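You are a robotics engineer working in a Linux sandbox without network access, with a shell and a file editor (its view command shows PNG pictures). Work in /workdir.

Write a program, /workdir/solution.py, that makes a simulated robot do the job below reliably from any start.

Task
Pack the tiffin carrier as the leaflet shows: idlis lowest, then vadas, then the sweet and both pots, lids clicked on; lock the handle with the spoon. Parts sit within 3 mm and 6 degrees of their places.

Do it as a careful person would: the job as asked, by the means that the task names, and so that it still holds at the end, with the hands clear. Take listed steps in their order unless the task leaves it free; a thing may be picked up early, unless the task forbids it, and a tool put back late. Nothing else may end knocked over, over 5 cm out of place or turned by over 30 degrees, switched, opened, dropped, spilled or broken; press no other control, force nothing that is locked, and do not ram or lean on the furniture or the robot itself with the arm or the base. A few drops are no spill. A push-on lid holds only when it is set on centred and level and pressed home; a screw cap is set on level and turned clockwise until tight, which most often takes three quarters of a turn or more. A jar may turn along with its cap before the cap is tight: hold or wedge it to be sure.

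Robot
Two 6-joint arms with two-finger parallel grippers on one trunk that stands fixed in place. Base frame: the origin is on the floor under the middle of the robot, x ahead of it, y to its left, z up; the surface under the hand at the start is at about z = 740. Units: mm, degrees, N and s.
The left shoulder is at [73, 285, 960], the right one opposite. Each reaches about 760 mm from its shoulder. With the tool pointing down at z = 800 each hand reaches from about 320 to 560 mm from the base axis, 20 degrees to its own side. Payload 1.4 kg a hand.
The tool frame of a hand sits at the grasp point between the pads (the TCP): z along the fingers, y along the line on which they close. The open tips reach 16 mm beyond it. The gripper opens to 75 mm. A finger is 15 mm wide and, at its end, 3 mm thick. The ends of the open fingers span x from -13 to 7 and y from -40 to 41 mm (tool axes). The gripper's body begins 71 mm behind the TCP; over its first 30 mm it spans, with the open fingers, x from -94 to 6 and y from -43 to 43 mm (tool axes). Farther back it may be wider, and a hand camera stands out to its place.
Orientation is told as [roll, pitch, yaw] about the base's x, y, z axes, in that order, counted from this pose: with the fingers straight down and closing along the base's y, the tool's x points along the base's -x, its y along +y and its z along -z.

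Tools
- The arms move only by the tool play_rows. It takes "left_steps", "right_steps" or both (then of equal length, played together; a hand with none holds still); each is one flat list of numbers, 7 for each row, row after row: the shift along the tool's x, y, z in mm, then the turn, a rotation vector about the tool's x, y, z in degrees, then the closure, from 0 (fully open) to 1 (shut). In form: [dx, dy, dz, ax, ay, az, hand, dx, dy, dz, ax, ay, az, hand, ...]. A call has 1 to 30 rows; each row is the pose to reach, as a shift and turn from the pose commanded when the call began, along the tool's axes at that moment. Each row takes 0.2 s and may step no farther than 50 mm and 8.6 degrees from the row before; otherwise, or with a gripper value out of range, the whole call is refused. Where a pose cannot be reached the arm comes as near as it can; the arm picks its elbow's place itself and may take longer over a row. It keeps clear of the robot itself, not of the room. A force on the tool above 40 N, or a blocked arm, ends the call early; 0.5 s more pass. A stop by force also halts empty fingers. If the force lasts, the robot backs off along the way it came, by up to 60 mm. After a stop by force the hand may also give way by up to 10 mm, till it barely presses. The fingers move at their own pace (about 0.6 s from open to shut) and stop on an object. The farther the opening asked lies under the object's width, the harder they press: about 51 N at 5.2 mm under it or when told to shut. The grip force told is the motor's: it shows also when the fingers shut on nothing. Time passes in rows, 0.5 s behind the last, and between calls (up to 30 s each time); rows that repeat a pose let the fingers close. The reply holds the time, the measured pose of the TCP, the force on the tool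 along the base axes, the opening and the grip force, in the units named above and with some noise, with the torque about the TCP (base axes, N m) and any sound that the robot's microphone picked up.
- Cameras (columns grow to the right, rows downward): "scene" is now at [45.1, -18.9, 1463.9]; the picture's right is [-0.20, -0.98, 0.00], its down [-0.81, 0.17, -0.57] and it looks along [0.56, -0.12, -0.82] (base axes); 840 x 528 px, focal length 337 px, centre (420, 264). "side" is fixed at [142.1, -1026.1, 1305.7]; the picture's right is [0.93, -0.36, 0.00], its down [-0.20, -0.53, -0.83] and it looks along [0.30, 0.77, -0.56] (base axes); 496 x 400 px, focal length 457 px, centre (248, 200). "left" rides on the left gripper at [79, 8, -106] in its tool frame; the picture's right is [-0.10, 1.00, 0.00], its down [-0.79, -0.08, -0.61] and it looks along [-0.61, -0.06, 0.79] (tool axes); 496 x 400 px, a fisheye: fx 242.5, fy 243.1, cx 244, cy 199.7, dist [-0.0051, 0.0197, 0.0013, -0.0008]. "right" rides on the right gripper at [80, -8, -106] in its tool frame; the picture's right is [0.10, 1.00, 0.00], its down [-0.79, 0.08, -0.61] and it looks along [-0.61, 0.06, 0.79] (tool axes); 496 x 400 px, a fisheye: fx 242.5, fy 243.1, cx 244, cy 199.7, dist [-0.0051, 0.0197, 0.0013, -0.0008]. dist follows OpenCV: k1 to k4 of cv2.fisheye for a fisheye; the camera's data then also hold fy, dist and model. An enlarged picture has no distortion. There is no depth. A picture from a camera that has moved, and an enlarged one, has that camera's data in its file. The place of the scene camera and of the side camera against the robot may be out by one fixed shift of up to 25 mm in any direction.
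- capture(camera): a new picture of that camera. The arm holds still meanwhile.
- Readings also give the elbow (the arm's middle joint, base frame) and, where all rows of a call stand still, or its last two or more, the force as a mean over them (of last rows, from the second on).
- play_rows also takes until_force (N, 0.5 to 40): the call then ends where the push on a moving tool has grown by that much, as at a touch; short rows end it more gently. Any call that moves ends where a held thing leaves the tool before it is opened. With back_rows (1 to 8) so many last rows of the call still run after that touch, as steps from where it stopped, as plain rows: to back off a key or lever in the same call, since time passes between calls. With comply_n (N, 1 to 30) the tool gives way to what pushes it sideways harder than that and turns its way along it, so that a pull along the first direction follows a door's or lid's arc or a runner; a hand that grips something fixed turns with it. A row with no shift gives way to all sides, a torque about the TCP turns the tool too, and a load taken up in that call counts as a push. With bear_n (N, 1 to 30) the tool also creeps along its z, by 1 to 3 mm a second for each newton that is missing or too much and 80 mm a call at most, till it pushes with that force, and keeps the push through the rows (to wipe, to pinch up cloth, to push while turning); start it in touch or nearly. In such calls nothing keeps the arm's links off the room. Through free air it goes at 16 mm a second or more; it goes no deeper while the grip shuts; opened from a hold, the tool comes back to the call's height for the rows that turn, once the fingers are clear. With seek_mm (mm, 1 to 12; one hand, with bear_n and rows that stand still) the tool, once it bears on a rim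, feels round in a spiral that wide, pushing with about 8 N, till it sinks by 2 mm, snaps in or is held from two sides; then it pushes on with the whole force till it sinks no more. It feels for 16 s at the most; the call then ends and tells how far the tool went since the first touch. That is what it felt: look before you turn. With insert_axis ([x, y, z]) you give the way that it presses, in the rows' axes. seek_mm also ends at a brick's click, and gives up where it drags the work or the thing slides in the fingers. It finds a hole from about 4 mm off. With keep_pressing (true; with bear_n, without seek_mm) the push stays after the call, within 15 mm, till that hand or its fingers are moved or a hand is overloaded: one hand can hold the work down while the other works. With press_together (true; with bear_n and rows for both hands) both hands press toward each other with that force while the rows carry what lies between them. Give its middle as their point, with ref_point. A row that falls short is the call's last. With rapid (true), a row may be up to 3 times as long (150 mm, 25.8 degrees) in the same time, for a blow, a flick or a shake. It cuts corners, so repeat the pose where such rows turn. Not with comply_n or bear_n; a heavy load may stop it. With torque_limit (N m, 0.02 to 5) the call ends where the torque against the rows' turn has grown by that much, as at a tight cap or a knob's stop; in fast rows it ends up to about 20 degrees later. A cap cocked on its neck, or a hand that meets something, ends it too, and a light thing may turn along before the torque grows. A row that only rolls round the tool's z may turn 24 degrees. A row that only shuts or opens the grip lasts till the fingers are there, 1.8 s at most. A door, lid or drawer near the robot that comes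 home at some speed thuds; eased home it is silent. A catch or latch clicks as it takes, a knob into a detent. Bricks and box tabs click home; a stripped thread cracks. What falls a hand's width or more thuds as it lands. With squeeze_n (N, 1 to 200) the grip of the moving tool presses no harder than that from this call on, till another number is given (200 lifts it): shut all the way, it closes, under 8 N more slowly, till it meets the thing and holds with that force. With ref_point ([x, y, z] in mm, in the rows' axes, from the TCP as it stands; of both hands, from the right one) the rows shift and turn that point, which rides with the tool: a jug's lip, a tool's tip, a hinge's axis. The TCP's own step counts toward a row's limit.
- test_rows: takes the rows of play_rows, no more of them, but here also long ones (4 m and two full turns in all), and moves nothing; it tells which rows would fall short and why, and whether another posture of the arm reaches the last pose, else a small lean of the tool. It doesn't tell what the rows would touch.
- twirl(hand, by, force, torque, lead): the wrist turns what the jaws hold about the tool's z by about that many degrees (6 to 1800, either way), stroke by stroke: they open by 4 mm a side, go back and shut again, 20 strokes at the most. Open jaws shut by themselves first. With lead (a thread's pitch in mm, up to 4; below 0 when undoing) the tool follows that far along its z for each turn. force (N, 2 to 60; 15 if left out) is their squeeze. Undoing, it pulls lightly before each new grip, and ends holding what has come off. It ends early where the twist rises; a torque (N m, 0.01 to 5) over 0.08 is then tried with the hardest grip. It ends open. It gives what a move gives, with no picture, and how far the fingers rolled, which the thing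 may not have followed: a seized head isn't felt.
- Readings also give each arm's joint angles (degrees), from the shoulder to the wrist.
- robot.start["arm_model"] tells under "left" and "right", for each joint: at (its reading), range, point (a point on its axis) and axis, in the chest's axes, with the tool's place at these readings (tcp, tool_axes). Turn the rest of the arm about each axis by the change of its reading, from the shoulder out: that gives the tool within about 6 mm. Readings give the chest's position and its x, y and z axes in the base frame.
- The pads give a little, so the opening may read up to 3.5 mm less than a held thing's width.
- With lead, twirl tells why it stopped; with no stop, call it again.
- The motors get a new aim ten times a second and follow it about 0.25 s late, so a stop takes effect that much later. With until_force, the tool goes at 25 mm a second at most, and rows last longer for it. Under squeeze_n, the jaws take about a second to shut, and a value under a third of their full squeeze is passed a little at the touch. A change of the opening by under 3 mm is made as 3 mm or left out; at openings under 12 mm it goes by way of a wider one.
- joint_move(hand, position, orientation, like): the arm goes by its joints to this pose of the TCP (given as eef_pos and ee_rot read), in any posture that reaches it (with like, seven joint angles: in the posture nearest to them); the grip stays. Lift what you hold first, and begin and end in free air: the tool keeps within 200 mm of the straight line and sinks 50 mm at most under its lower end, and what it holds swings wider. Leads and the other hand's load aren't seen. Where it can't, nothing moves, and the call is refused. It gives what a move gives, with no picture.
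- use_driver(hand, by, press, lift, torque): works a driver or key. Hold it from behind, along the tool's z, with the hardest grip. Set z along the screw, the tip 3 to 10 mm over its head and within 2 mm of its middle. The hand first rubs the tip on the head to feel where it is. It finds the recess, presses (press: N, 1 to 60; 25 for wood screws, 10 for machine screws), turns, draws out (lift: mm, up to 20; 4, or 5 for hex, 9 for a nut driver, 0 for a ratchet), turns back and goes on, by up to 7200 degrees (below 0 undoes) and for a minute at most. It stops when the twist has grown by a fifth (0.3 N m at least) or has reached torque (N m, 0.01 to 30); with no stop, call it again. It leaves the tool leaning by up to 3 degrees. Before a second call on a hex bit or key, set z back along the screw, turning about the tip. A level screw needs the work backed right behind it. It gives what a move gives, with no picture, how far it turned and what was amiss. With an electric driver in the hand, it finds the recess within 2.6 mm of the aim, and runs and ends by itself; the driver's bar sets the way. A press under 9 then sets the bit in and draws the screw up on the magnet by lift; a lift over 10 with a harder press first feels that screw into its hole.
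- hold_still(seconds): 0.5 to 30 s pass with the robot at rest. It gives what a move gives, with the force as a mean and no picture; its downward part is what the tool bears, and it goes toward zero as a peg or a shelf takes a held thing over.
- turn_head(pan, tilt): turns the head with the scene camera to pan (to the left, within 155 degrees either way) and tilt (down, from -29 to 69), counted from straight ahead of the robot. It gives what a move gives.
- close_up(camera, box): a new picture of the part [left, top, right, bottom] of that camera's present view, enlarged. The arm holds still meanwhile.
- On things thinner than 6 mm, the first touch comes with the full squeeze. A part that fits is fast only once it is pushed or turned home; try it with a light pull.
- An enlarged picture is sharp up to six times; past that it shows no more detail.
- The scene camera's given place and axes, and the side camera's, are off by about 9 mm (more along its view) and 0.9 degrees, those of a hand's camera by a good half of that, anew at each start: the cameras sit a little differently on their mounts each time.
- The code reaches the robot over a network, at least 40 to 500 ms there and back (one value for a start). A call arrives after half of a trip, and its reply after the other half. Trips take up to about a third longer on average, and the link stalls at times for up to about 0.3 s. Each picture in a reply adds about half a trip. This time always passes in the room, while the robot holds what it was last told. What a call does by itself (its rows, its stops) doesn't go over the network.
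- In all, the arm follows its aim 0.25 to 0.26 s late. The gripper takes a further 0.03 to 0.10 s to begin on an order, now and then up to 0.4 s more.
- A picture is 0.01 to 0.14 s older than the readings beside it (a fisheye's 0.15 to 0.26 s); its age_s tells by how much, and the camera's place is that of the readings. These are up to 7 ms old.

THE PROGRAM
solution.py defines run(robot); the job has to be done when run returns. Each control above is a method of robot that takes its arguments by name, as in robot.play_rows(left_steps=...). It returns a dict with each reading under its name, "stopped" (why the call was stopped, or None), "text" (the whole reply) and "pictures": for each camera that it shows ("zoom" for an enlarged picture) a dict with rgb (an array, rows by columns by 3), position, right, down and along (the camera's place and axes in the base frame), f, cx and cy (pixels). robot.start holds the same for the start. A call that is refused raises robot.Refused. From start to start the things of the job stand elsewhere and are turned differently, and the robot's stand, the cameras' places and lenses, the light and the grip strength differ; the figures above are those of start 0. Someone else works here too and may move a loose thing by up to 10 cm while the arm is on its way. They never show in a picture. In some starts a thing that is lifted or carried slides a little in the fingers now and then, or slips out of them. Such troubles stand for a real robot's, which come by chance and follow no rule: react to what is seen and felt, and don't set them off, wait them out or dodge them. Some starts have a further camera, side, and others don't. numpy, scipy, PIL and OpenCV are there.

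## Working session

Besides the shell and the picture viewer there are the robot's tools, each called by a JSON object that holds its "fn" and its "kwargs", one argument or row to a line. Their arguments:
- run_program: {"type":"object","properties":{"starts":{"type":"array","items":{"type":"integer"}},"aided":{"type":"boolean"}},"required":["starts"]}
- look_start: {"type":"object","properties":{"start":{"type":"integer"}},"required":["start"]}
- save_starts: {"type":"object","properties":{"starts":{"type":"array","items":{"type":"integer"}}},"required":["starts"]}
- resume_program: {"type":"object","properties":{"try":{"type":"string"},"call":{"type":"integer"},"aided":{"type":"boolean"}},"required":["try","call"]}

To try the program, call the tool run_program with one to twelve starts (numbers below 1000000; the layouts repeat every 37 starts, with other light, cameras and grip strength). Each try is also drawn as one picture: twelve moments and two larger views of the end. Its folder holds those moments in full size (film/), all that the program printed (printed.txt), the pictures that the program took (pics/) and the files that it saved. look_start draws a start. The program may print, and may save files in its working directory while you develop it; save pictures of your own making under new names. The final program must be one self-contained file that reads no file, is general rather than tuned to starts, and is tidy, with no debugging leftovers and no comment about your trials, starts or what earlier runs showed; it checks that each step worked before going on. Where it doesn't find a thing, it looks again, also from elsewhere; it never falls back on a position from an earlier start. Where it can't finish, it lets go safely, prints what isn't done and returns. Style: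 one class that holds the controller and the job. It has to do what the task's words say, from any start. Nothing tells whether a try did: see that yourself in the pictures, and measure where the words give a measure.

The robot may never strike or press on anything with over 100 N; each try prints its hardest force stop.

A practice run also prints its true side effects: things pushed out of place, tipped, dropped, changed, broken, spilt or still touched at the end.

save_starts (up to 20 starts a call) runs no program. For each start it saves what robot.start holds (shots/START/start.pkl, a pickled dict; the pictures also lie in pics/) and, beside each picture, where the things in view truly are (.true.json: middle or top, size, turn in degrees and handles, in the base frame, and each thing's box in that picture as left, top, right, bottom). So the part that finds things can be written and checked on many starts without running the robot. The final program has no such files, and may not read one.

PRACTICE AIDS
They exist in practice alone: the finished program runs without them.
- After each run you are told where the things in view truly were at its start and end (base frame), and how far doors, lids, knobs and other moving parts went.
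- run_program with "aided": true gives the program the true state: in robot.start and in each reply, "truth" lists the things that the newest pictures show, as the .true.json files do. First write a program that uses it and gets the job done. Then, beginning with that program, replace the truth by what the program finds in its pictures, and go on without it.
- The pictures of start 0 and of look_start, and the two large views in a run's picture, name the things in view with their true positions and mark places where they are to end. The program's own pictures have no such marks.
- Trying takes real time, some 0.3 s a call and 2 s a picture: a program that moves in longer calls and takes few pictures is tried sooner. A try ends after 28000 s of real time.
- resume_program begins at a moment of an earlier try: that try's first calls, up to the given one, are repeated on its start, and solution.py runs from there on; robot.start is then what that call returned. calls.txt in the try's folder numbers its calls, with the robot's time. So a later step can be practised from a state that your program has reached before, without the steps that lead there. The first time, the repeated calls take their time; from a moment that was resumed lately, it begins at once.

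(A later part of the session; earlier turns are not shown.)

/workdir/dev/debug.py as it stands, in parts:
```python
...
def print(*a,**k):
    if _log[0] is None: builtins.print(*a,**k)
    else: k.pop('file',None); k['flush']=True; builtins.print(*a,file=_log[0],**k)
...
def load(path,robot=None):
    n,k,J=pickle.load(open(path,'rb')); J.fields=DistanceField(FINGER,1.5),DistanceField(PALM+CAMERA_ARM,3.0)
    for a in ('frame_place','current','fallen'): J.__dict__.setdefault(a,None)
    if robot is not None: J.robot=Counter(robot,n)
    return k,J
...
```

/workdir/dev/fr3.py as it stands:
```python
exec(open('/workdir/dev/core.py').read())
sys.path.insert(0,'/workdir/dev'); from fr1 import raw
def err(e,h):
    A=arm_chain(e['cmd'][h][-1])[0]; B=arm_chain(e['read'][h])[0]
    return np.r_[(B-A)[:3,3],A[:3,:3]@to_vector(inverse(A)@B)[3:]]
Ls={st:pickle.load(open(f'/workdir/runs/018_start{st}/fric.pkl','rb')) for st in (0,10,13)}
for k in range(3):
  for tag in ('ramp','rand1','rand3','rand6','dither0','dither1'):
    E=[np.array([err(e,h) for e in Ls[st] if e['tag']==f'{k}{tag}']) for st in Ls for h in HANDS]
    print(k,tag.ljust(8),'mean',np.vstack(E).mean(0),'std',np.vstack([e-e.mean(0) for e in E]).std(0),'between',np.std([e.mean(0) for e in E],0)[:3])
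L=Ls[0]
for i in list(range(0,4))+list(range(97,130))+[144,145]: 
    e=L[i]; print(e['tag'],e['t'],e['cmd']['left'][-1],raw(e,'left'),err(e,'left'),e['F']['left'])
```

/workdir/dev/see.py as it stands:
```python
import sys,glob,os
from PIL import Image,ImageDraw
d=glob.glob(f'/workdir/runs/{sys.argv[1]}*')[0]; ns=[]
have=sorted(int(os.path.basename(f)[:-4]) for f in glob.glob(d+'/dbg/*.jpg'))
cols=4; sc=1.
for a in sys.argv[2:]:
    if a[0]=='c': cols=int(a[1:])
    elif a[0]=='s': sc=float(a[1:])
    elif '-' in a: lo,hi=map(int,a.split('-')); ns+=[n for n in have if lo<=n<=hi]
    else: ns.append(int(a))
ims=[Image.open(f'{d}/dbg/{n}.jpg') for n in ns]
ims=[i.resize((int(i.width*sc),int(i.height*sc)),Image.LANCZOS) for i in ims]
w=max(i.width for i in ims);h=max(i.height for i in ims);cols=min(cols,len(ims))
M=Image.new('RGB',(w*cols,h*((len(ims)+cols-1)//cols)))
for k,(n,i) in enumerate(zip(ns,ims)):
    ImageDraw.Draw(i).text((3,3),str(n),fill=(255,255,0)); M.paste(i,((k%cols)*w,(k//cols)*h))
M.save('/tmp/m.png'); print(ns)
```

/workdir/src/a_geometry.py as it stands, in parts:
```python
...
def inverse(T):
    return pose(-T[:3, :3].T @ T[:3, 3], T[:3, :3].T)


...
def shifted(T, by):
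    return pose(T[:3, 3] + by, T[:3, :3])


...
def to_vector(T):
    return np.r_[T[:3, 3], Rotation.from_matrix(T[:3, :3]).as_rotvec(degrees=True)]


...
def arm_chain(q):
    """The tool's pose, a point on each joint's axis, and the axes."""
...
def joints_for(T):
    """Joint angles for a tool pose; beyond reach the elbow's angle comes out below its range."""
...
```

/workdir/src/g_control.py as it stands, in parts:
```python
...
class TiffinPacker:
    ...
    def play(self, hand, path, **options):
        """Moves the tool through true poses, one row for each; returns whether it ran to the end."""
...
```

{"fn": "run_program", "kwargs": {
  "starts": [0,10],
  "aided": true
}}

```text
start 0: the program ran to its end; ended at 595 s after 220 calls; force stops 0; side effects: none; picture: runs/019_start0/film.png
truly, at the start (base frame, mm): tiffin frame middle [496.0, -198.0, 833.0], turned 89.0 degrees; tiffin tin middle [595.0, -13.0, 766.0], turned -27.0 degrees; tiffin tin middle [592.0, -367.0, 766.0], turned 97.0 degrees; tiffin tin middle [566.0, 191.0, 766.0], turned -54.0 degrees; idli middle [366.0, 153.0, 755.0], turned -85.0 degrees; vada middle [288.0, 146.0, 754.0], turned -85.0 degrees; idli middle [372.0, 75.0, 755.0], turned -85.0 degrees; vada middle [294.0, 69.0, 754.0], turned -85.0 degrees; idli middle [378.0, -3.0, 755.0], turned -85.0 degrees; vada middle [301.0, -9.0, 754.0], turned -85.0 degrees; chutney pot middle [264.0, -421.0, 755.0], turned -159.0 degrees; chutney pot middle [476.0, -341.0, 755.0], turned 57.0 degrees; laddoo sweet middle [379.0, -215.0, 758.0], turned -168.0 degrees; tiffin lid middle [652.0, -545.0, 752.0], turned 178.0 degrees; carrying handle middle [407.0, -504.0, 765.0], turned 135.0 degrees;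 tiffin spoon middle [298.0, -566.0, 754.0], turned -90.0 degrees
truly, at the end (base frame, mm): tiffin frame middle [496.0, -198.0, 833.0], turned 89.0 degrees; tiffin tin middle [595.0, -13.0, 766.0], turned -27.0 degrees; tiffin tin middle [592.0, -367.0, 766.0], turned 97.0 degrees; tiffin tin middle [566.0, 191.0, 766.0], turned -54.0 degrees; idli middle [366.0, 153.0, 755.0], turned -85.0 degrees; vada middle [288.0, 146.0, 754.0], turned -85.0 degrees; idli middle [372.0, 75.0, 755.0], turned -85.0 degrees; vada middle [294.0, 69.0, 754.0], turned -85.0 degrees; idli middle [378.0, -3.0, 755.0], turned -85.0 degrees; vada middle [301.0, -9.0, 754.0], turned -85.0 degrees; chutney pot middle [264.0, -421.0, 755.0], turned -159.0 degrees; chutney pot middle [476.0, -341.0, 755.0], turned 57.0 degrees; laddoo sweet middle [379.0, -215.0, 758.0], turned -168.0 degrees; tiffin lid middle [652.0, -545.0, 752.0], turned 178.0 degrees; carrying handle middle [407.0, -504.0, 765.0], turned 135.0 degrees; tiffin spoon middle [298.0, -566.0, 754.0], turned -90.0 degrees

start 10: the program ran to its end; ended at 590 s after 220 calls; force stops 0; side effects: none; picture: runs/019_start10/film.png
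truly, at the start (base frame, mm): tiffin frame middle [561.0, -170.0, 833.0], turned -11.0 degrees; tiffin tin middle [551.0, 3.0, 766.0], turned 71.0 degrees; tiffin tin middle [567.0, -343.0, 766.0], turned -5.0 degrees; tiffin tin middle [556.0, 195.0, 766.0], turned -24.0 degrees; idli middle [366.0, 185.0, 755.0], turned -89.0 degrees; vada middle [288.0, 184.0, 754.0], turned -89.0 degrees; idli middle [367.0, 107.0, 755.0], turned -89.0 degrees; vada middle [289.0, 106.0, 754.0], turned -89.0 degrees; idli middle [368.0, 29.0, 755.0], turned -89.0 degrees; vada middle [290.0, 28.0, 754.0], turned -89.0 degrees; chutney pot middle [461.0, -637.0, 755.0], turned 27.0 degrees; chutney pot middle [364.0, -290.0, 755.0], turned 121.0 degrees; laddoo sweet middle [321.0, -92.0, 758.0], turned -160.0 degrees; tiffin lid middle [589.0, -613.0, 752.0], turned -24.0 degrees; carrying handle middle [399.0, -439.0, 765.0], turned 138.0 degrees; tiffin spoon middle [334.0, -615.0, 754.0], turned -116.0 degrees
truly, at the end (base frame, mm): tiffin frame middle [561.0, -170.0, 833.0], turned -11.0 degrees; tiffin tin middle [551.0, 3.0, 766.0], turned 71.0 degrees; tiffin tin middle [567.0, -343.0, 766.0], turned -5.0 degrees; tiffin tin middle [556.0, 195.0, 766.0], turned -24.0 degrees; idli middle [366.0, 185.0, 755.0], turned -89.0 degrees; vada middle [288.0, 184.0, 754.0], turned -89.0 degrees; idli middle [367.0, 107.0, 755.0], turned -89.0 degrees; vada middle [289.0, 106.0, 754.0], turned -89.0 degrees; idli middle [368.0, 29.0, 755.0], turned -89.0 degrees; vada middle [290.0, 28.0, 754.0], turned -89.0 degrees; chutney pot middle [461.0, -637.0, 755.0], turned 27.0 degrees; chutney pot middle [364.0, -290.0, 755.0], turned 121.0 degrees; laddoo sweet middle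 [321.0, -92.0, 758.0], turned -160.0 degrees; tiffin lid middle [589.0, -613.0, 752.0], turned -24.0 degrees; carrying handle middle [399.0, -439.0, 765.0], turned 138.0 degrees; tiffin spoon middle [334.0, -615.0, 754.0], turned -116.0 degrees
```

```bash
cd /workdir; cat > dev/fr5.py <<'EOF'
exec(open('/workdir/dev/core.py').read())
def err(e,h):
    A=arm_chain(e['cmd'])[0]; B=arm_chain(e['read'][h])[0]
    return np.r_[(B-A)[:3,3],A[:3,:3]@to_vector(inverse(A)@B)[3:]]
Ls=[pickle.load(open(f,'rb')) for f in glob.glob(f'/workdir/runs/{sys.argv[1]}_start*/fric.pkl')]
for tag in sorted({e['tag'] for e in Ls[0]}-{'move'}):
    E=[np.array([err(e,h) for e in L if e['tag']==tag]) for L in Ls for h in HANDS]
    dt=np.mean([b['t']-a['t'] for L in Ls for a,b in zip(L,L[1:]) if b['tag']==tag])
    print(tag,f'{dt:.1f}s mean',np.vstack(E).mean(0)[:3],'std',np.vstack([e-e.mean(0) for e in E]).std(0),'rms',np.sqrt((np.vstack(E)**2).mean(0))[:3])
EOF
python dev/fr5.py 019
```

```text
0_0 1.6s mean [-0.16 -0.35 -1.19] std [0.66 1.29 2.49 0.14 0.36 0.27] rms [0.69 1.39 2.78]
0_1 2.5s mean [-0.11  0.18 -0.85] std [0.56 0.45 1.09 0.08 0.12 0.1 ] rms [0.58 0.51 1.45]
0_2 4.0s mean [-0.04  0.29 -0.78] std [0.38 0.46 1.31 0.09 0.15 0.09] rms [0.45 0.61 1.55]
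0_3 2.2s mean [-0.04  0.18 -1.64] std [0.52 0.76 1.21 0.1  0.15 0.1 ] rms [0.57 0.8  2.13]
0_4 3.0s mean [-0.09  0.14 -0.82] std [0.4  0.53 1.46 0.07 0.15 0.09] rms [0.43 0.66 1.73]
0_5 2.8s mean [-0.2   0.16 -0.54] std [0.47 0.65 1.12 0.08 0.12 0.09] rms [0.52 0.71 1.33]
0_6 2.6s mean [ 0.05  0.37 -1.35] std [0.64 0.59 1.59 0.1  0.19 0.07] rms [0.67 0.84 2.19]
0_7 1.8s mean [-0.38  0.67 -1.8 ] std [0.6  0.76 1.45 0.09 0.1  0.11] rms [0.72 1.02 2.34]
0_8 3.5s mean [-0.11 -0.   -0.58] std [0.45 0.56 1.25 0.08 0.13 0.1 ] rms [0.49 0.63 1.44]
1_0 1.5s mean [-0.3   0.13 -1.22] std [0.66 0.69 1.5  0.24 0.29 0.16] rms [0.75 0.71 1.95]
1_1 2.5s mean [-0.28  0.59 -0.89] std [0.5  0.34 0.72 0.1  0.11 0.09] rms [0.59 0.69 1.15]
1_2 4.0s mean [-0.21  0.51 -0.46] std [0.57 0.43 0.68 0.09 0.1  0.1 ] rms [0.62 0.68 0.87]
1_3 2.1s mean [-0.29  0.47 -0.95] std [0.45 0.48 0.9  0.09 0.14 0.1 ] rms [0.55 0.69 1.32]
1_4 2.9s mean [-0.26  0.45 -0.6 ] std [0.61 0.56 0.8  0.06 0.13 0.11] rms [0.68 0.73 1.13]
1_5 2.7s mean [-0.33  0.32 -0.74] std [0.52 0.4  0.75 0.06 0.11 0.09] rms [0.63 0.53 1.14]
1_6 2.6s mean [-0.09  0.56 -0.55] std [0.52 0.46 0.86 0.1  0.12 0.1 ] rms [0.54 0.73 1.04]
1_7 1.8s mean [-0.48  0.95 -1.06] std [0.66 0.69 0.71 0.09 0.12 0.12] rms [0.84 1.18 1.3 ]
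1_8 3.6s mean [-0.41  0.32 -0.67] std [0.43 0.41 0.77 0.07 0.14 0.09] rms [0.62 0.54 1.03]
2_0 1.5s mean [-0.52 -0.21 -0.91] std [0.87 0.53 1.07 0.25 0.2  0.2 ] rms [1.02 0.58 1.41]
2_1 2.5s mean [-0.52  0.23 -0.65] std [0.4  0.37 0.4  0.07 0.12 0.09] rms [0.67 0.46 0.77]
2_2 4.0s mean [-0.62  0.08 -0.66] std [0.53 0.35 0.38 0.09 0.09 0.08] rms [0.83 0.39 0.76]
2_3 2.2s mean [-0.63  0.12 -0.82] std [0.51 0.59 0.52 0.08 0.13 0.11] rms [0.83 0.6  0.97]
2_4 3.0s mean [-0.64  0.08 -0.61] std [0.49 0.44 0.51 0.07 0.12 0.09] rms [0.81 0.48 0.81]
2_5 2.7s mean [-0.7   0.09 -0.85] std [0.37 0.34 0.36 0.08 0.12 0.09] rms [0.8  0.37 0.93]
2_6 2.6s mean [-0.56  0.12 -0.78] std [0.53 0.44 0.59 0.06 0.1  0.09] rms [0.81 0.46 0.99]
2_7 1.7s mean [-0.81  0.14 -0.53] std [0.55 0.52 0.55 0.09 0.15 0.13] rms [1.   0.56 0.77]
2_8 3.5s mean [-0.52 -0.   -0.82] std [0.44 0.33 0.34 0.06 0.11 0.08] rms [0.69 0.35 0.89]
```

```bash
cd /workdir; cat > dev/fr4.py <<'EOF'
exec(open('/workdir/dev/fr3.py').read().split('for k in range(3)')[0])
for st in Ls:
  for h in HANDS:
    M=[e for e in Ls[st] if e['tag'][0]=='2']
    R=np.array([raw(e,h) for e in M]); C=np.array([e['cmd'][h][-1] for e in M]); F=np.array([e['F'][h] for e in M])
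    A=np.c_[C-C.mean(0),np.ones(len(C))]; x=np.linalg.lstsq(A,R[:,3],rcond=None)[0]
    print(st,h,'J4',R[:,3].min(),R[:,3].max(),'fit',x,'res',np.std(A@x-R[:,3]).round(2),'F',F.mean(0))
EOF
python dev/fr4.py; awk '/^STEP 3/,/RECOVER/' runs/017_start5/log.txt | cut -c1-140 | sed -n '22,75p'
```

```text
0 left J4 85.3 89.3 fit [-0.02 -0.16 -0.21  0.41  0.15 -0.04 87.29] res 0.59 F [ 0.27 -0.01 -0.01]
0 right J4 77.8 81.2 fit [-0.09 -0.08  0.38  0.34  0.03  0.04 79.69] res 0.37 F [-0.35  0.4  -0.96]
10 left J4 82.1 84.1 fit [-0.01 -0.03  0.3   0.27  0.06 -0.06 83.27] res 0.22 F [-0.37  0.18 -0.64]
10 right J4 79.6 82.5 fit [-0.02  0.09  0.39  0.28  0.03  0.02 81.34] res 0.4 F [-0.64  0.21 -0.86]
13 left J4 85.3 88.7 fit [ 0.04  0.04 -0.13  0.45 -0.02  0.05 87.24] res 0.58 F [ 0.14  0.04 -0.01]
13 right J4 84.9 88.6 fit [-0.04  0.07 -0.09  0.5  -0.14  0.03 87.03] res 0.71 F [ 0.34 -0.06  0.04]
  #142 taken True in hand off [0.5 -0.0 2.5 -1.5 -0.6 0.8]
      #144 travel right to [38 378 28 26 22 2] miss 3.9
      ~145 r tin1 ok2 sc 0.55 sh 0.79 su 3 ch [-0.3 -0.0 -0.3 -0.2 0.2 0.1] pr [0.6 0.5 0.5]
      ~145 r frame0 ok1 sc 0.87 sh 0.46 su 3 ch [1.5 1.6 0.4 0.2 -0.2 0.0] pr [2.4 2.4 1.4]
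      ~146 r tin1 ok2 sc 0.55 sh 0.79 su 2 ch [-0.0 0.0 0.1 -0.1 -0.0 0.0] pr [0.5 0.4 0.3]
      ~146 r frame0 ok1 sc 0.82 sh 0.61 su 2 ch [0.0 0.0 0.0 -0.0 -0.0 -0.0] pr [0.5 0.3 0.9]
      #151 settle right 3.5>0.6 in 4 off [-0.4 -0.1 0.4] F [-0.8 -0.9 -1.4]
      ~152 r tin1 ok2 sc 0.49 sh 0.79 su 2 ch [-0.1 0.0 -0.1 0.0 0.1 0.0] pr [0.5 0.5 0.4]
      ~152 r frame0 ok1 sc 0.88 sh 0.51 su 2 ch [0.0 0.1 -0.2 -0.0 0.0 -0.0] pr [0.9 0.7 0.9]
      ~153 r tin1 ok2 sc 0.49 sh 0.79 su 2 ch [-0.0 0.0 0.1 -0.0 0.0 -0.0] pr [0.5 0.4 0.3]
      ~153 r frame0 ok1 sc 0.82 sh 0.67 su 2 ch [-0.1 -0.2 -0.1 -0.0 0.0 0.0] pr [0.4 0.3 0.8]
      #155 settle right 2.2>0.4 in 2 off [-0.0 -0.1 -0.2] F [0.0 0.9 -1.0]
      ~157 r tin1 ok2 sc 0.53 sh 0.79 su 2 ch [-0.0 0.0 -0.1 0.0 0.0 0.0] pr [0.5 0.5 0.4]
      ~157 r frame0 ok1 sc 0.82 sh 0.45 su 2 ch [0.3 -0.4 0.2 -0.0 -0.1 -0.0] pr [1.1 0.8 0.9]
      ~158 r tin1 ok2 sc 0.51 sh 0.79 su 2 ch [0.0 -0.0 0.1 -0.1 -0.0 -0.0] pr [0.4 0.4 0.3]
      ~158 r frame0 ok1 sc 0.79 sh 0.61 su 1 ch [0.2 0.1 -0.0 0.0 -0.0 0.1] pr [0.4 0.3 0.7]
      #163 settle right 0.8>0.7 in 5 off [0.4 -0.1 -0.5] F [-0.2 -1.4 -1.6]
      #168 settle right 16.1>14.1 in 4 off [-7.8 -5.4 -10.1] F [-2.0 -0.6 3.7]
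      #174 settle right 9.5>2.7 in 4 off [-0.1 -0.4 2.7] F [0.3 0.2 -0.8]
      ~175 r tin1 ok2 sc 0.50 sh 0.80 su 1 ch [-0.8 -1.5 0.3 -0.9 0.4 -1.4] pr [2.1 2.1 2.0]
      ~175 r frame0 ok1 sc 0.86 sh 0.46 su 3 ch [1.2 0.7 0.3 0.0 -0.1 -0.2] pr [2.3 1.8 1.1]
      ~176 r tin1 ok2 sc 0.50 sh 0.80 su 0 ch [-0.0 0.0 0.1 -0.0 -0.0 0.0] pr [0.9 0.6 0.5]
      ~176 r frame0 ok1 sc 0.83 sh 0.63 su 3 ch [0.0 0.1 -0.1 0.0 0.0 -0.1] pr [0.4 0.3 0.8]
      #183 settle right 1.2>1.0 in 6 off [0.8 -0.1 -0.5] F [0.1 0.8 -1.6]
      ~184 r tin1 ok2 sc 0.46 sh 0.80 su 0 ch [-0.2 -0.0 -0.1 0.0 0.0 0.0] pr [0.7 0.5 0.5]
      ~184 r frame0 ok1 sc 0.85 sh 0.50 su 3 ch [-0.6 -0.8 -0.2 -0.1 0.1 -0.2] pr [0.9 0.8 0.9]
      ~185 r tin1 ok2 sc 0.55 sh 0.66 su 6 ch [-2.0 -4.7 -4.8 -2.3 3.5 -2.1] pr [0.6 0.4 0.4]
      ~185 r frame0 ok1 sc 0.81 sh 0.68 su 2 ch [-0.0 0.0 -0.1 0.0 0.0 -0.0] pr [0.4 0.3 0.7]
      #192 settle right 1.5>1.8 in 6 off [0.0 -0.9 -1.6] F [0.0 -0.2 0.0]
      ~193 r tin1 ok2 sc 0.42 sh 0.80 su 1 ch [-0.3 0.2 0.3 0.2 0.0 -0.1] pr [1.1 0.9 0.6]
      ~193 r frame0 ok1 sc 0.85 sh 0.45 su 2 ch [0.2 0.1 0.0 0.0 -0.0 -0.1] pr [1.4 1.3 1.0]
      ~194 r tin1 ok2 sc 0.47 sh 0.80 su 1 ch [0.1 -0.2 -0.2 -0.1 0.0 0.0] pr [0.8 0.7 0.5]
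      ~194 r frame0 ok1 sc 0.78 sh 0.68 su 2 ch [0.1 -0.1 -0.1 0.0 -0.0 -0.0] pr [0.4 0.3 0.7]
      #200 settle right 3.0>0.9 in 6 off [-0.4 0.7 0.3] F [-0.8 0.3 -2.1]
      ~202 r tin1 ok2 sc 0.42 sh 0.80 su 1 ch [0.0 0.3 0.1 0.1 -0.1 0.1] pr [0.7 0.6 0.5]
      ~202 r frame0 ok1 sc 0.80 sh 0.46 su 2 ch [0.5 0.2 -0.1 0.0 -0.0 -0.0] pr [1.1 0.8 0.9]
      ~203 r tin1 ok2 sc 0.49 sh 0.80 su 2 ch [0.0 0.0 -0.2 -0.0 0.1 0.1] pr [0.6 0.5 0.4]
      ~203 r frame0 ok1 sc 0.82 sh 0.69 su 1 ch [0.0 -0.0 -0.1 0.0 0.0 -0.0] pr [0.4 0.3 0.6]
      #209 settle right 2.2>0.6 in 6 off [0.0 0.2 0.6] F [0.4 -0.7 -1.3]
      #214 settle right 7.6>6.0 in 4 off [-2.2 -3.3 -4.2] F [-2.5 -1.4 1.8]
      #220 settle right 8.6>2.4 in 4 off [0.7 0.8 2.1] F [-0.4 -0.2 -1.5]
      ~221 r tin1 ok2 sc 0.44 sh 0.82 su 2 ch [0.1 1.2 1.9 0.4 -1.1 0.5] pr [2.1 2.1 2.0]
      ~221 r frame0 ok1 sc 0.83 sh 0.37 su 5 ch [2.0 2.4 0.2 0.1 -0.1 -0.4] pr [2.2 1.9 1.1]
      ~222 r tin1 ok2 sc 0.55 sh 0.80 su 1 ch [-0.8 2.4 1.9 1.2 -0.6 1.0] pr [0.9 0.8 0.5]
      ~222 r frame0 ok1 sc 0.73 sh 0.68 su 2 ch [0.2 0.1 -0.3 0.0 0.0 -0.1] pr [0.4 0.3 0.8]
      #225 settle right 2.8>0.6 in 2 off [-0.4 -0.2 -0.0] F [-3.0 -1.8 -2.6]
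      ~226 r tin1 ok2 sc 0.47 sh 0.80 su 0 ch [0.0 -0.1 -0.1 0.1 -0.1 -0.0] pr [0.8 0.6 0.5]
      ~226 r frame0 ok1 sc 0.76 sh 0.46 su 2 ch [0.3 1.0 -0.1 0.1 -0.0 0.1] pr [1.0 1.0 0.9]
      ~227 r tin1 ok2 sc 0.51 sh 0.80 su 0 ch [-0.1 0.1 -0.0 0.0 0.1 0.0] pr [0.6 0.4 0.4]
      ~227 r frame0 ok1 sc 0.72 sh 0.69 su 1 ch [0.0 0.1 -0.2 0.0 0.0 0.0] pr [0.4 0.3 0.7]
      #233 settle right 2.5>1.1 in 6 off [-0.0 -0.2 -1.0] F [-0.3 0.1 -1.1]
      ~234 r tin1 ok2 sc 0.45 sh 0.80 su 0 ch [0.0 -0.1 0.0 0.0 -0.1 -0.0] pr [0.6 0.5 0.4]
      ~234 r frame0 ok1 sc 0.76 sh 0.48 su 2 ch [-0.4 -0.6 -0.0 -0.0 0.0 -0.0] pr [0.9 0.7 0.8]
      ~235 r tin1 ok2 sc 0.49 sh 0.80 su 0 ch [-0.0 -0.0 -0.0 -0.0 0.0 -0.0] pr [0.5 0.4 0.3]
```

```bash
cd /workdir; cat > solution.py <<'EOF'
exec(open('/workdir/dev/core.py').read())
def run(robot):
    J=TiffinPacker(robot); h='right'
    def go(q):
        c=joints_for(shifted(J.command[h],-SHOULDER[h])); n=int(np.abs(q-c).sum()/7)+2
        J.play(h,[shifted(arm_chain(c+(q-c)*s)[0],SHOULDER[h]) for s in list(np.linspace(0,1,n)[1:])+[1,1]])
        print(q,'->',J.arms[h].read-q,J.reply[h+'_wrist_force'],[l[:200] for l in J.reply['text'].split('\n') if not any(w in l for w in ('left','right_','time','chest','head','truth','allow'))])
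    for q in ([-4,50.7,29,87,25,-61],[-4,50.7,29,78,25,-61],[-4,50.7,29,72,25,-61],[-4,50.7,29,87,0,0],[-4,50.7,29,87,0,-61],[-4,50.7,29,87,-25,61],[-4,35,45,87,0,0],[-4,35,45,87,25,-61],[-4,20,65,87,25,-61],[-4,20,65,87,0,0],[-4,0,90,87,0,0],[-4,55,20,60,0,0],[-4,60,18,40,0,0]):
        go(np.array(q,float))
EOF
```

```text
(no output)
```

{"fn": "run_program", "kwargs": {
  "starts": [0],
  "aided": true
}}

```text
start 0: the program ran to its end; ended at 52 s after 16 calls; force stops 0; side effects: none; picture: runs/020_start0/film.png
truly, at the start (base frame, mm): tiffin frame middle [496.0, -198.0, 833.0], turned 89.0 degrees; tiffin tin middle [595.0, -13.0, 766.0], turned -27.0 degrees; tiffin tin middle [592.0, -367.0, 766.0], turned 97.0 degrees; tiffin tin middle [566.0, 191.0, 766.0], turned -54.0 degrees; idli middle [366.0, 153.0, 755.0], turned -85.0 degrees; vada middle [288.0, 146.0, 754.0], turned -85.0 degrees; idli middle [372.0, 75.0, 755.0], turned -85.0 degrees; vada middle [294.0, 69.0, 754.0], turned -85.0 degrees; idli middle [378.0, -3.0, 755.0], turned -85.0 degrees; vada middle [301.0, -9.0, 754.0], turned -85.0 degrees; chutney pot middle [264.0, -421.0, 755.0], turned -159.0 degrees; chutney pot middle [476.0, -341.0, 755.0], turned 57.0 degrees; laddoo sweet middle [379.0, -215.0, 758.0], turned -168.0 degrees; tiffin lid middle [652.0, -545.0, 752.0], turned 178.0 degrees; carrying handle middle [407.0, -504.0, 765.0], turned 135.0 degrees; tiffin spoon middle [298.0, -566.0, 754.0], turned -90.0 degrees
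truly, at the end (base frame, mm): tiffin frame middle [561.0, -174.0, 833.0], turned 90.0 degrees; tiffin tin middle [595.0, -13.0, 766.0], turned -27.0 degrees; tiffin tin middle [592.0, -367.0, 766.0], turned 97.0 degrees; tiffin tin middle [566.0, 191.0, 766.0], turned -54.0 degrees; idli middle [366.0, 153.0, 755.0], turned -85.0 degrees; vada middle [288.0, 146.0, 754.0], turned -85.0 degrees; idli middle [372.0, 75.0, 755.0], turned -85.0 degrees; vada middle [294.0, 69.0, 754.0], turned -85.0 degrees; idli middle [378.0, -3.0, 755.0], turned -85.0 degrees; vada middle [301.0, -9.0, 754.0], turned -85.0 degrees; chutney pot middle [264.0, -421.0, 755.0], turned -159.0 degrees; chutney pot middle [476.0, -341.0, 755.0], turned 57.0 degrees; laddoo sweet middle [379.0, -215.0, 758.0], turned -168.0 degrees; tiffin lid middle [652.0, -545.0, 752.0], turned 178.0 degrees; carrying handle middle [407.0, -504.0, 765.0], turned 135.0 degrees; tiffin spoon middle [298.0, -566.0, 754.0], turned -90.0 degrees
[ -4.   50.7  29.   87.   25.  -61. ] -> [ 0.17 -1.04  1.39 -7.01 -0.31  0.06] [-3.6, 1.2, -2.0] []
[ -4.   50.7  29.   78.   25.  -61. ] -> [ 0.23 -0.27  0.11 -0.17 -0.2   0.12] [-2.6, 0.8, -1.3] []
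[ -4.   50.7  29.   72.   25.  -61. ] -> [ 0.11  0.75 -1.04  0.58 -0.08  0.08] [1.4, 0.2, 1.0] []
[-4.  50.7 29.  87.   0.   0. ] -> [ 0.07 -0.23  1.25 -7.12  0.11 -0.31] [1.2, 0.4, 0.4] []
[ -4.   50.7  29.   87.    0.  -61. ] -> [ 0.    0.27 -1.18 -8.33  0.02  0.21] [-3.2, 0.4, -1.7] []
[ -4.   50.7  29.   87.  -25.   61. ] -> [ 0.01 -0.07  0.8  -7.15  0.33 -0.13] [0.4, 0.3, -0.4] []
[-4. 35. 45. 87.  0.  0.] -> [ 0.09  0.42 -0.1  -3.22 -0.41  0.37] [0.8, -0.2, 0.8] []
[ -4.  35.  45.  87.  25. -61.] -> [-0.01 -0.1  -0.02 -3.04 -0.17  0.26] [-0.5, 0.3, -0.4] []
[ -4.  20.  65.  87.  25. -61.] -> [-0.02  0.32 -0.15 -1.17 -0.07  0.1 ] [0.0, -0.8, 1.2] []
[-4. 20. 65. 87.  0.  0.] -> [ 0.09 -0.09  0.24 -1.25  0.03 -0.21] [-0.1, -0.6, -0.4] []
[-4.  0. 90. 87.  0.  0.] -> [ 0.12  0.13 -0.1  -0.03 -0.1  -0.08] [0.9, 0.6, 0.4] []
[-4. 55. 20. 60.  0.  0.] -> [ 0.06  2.07  1.67  2.47 -0.18 -0.03] [-1.8, 0.2, -3.4] []
[-4. 60. 18. 40.  0.  0.] -> [-0.03 -1.17  3.45 -0.78  0.01 -0.06] [-5.9, 0.2, -2.5] []
```

```bash
cd /workdir; python dev/see.py 017_start5 142 145 146 158 176 185 203 222 c4
```

```text
[142, 145, 146, 158, 176, 185, 203, 222]
```

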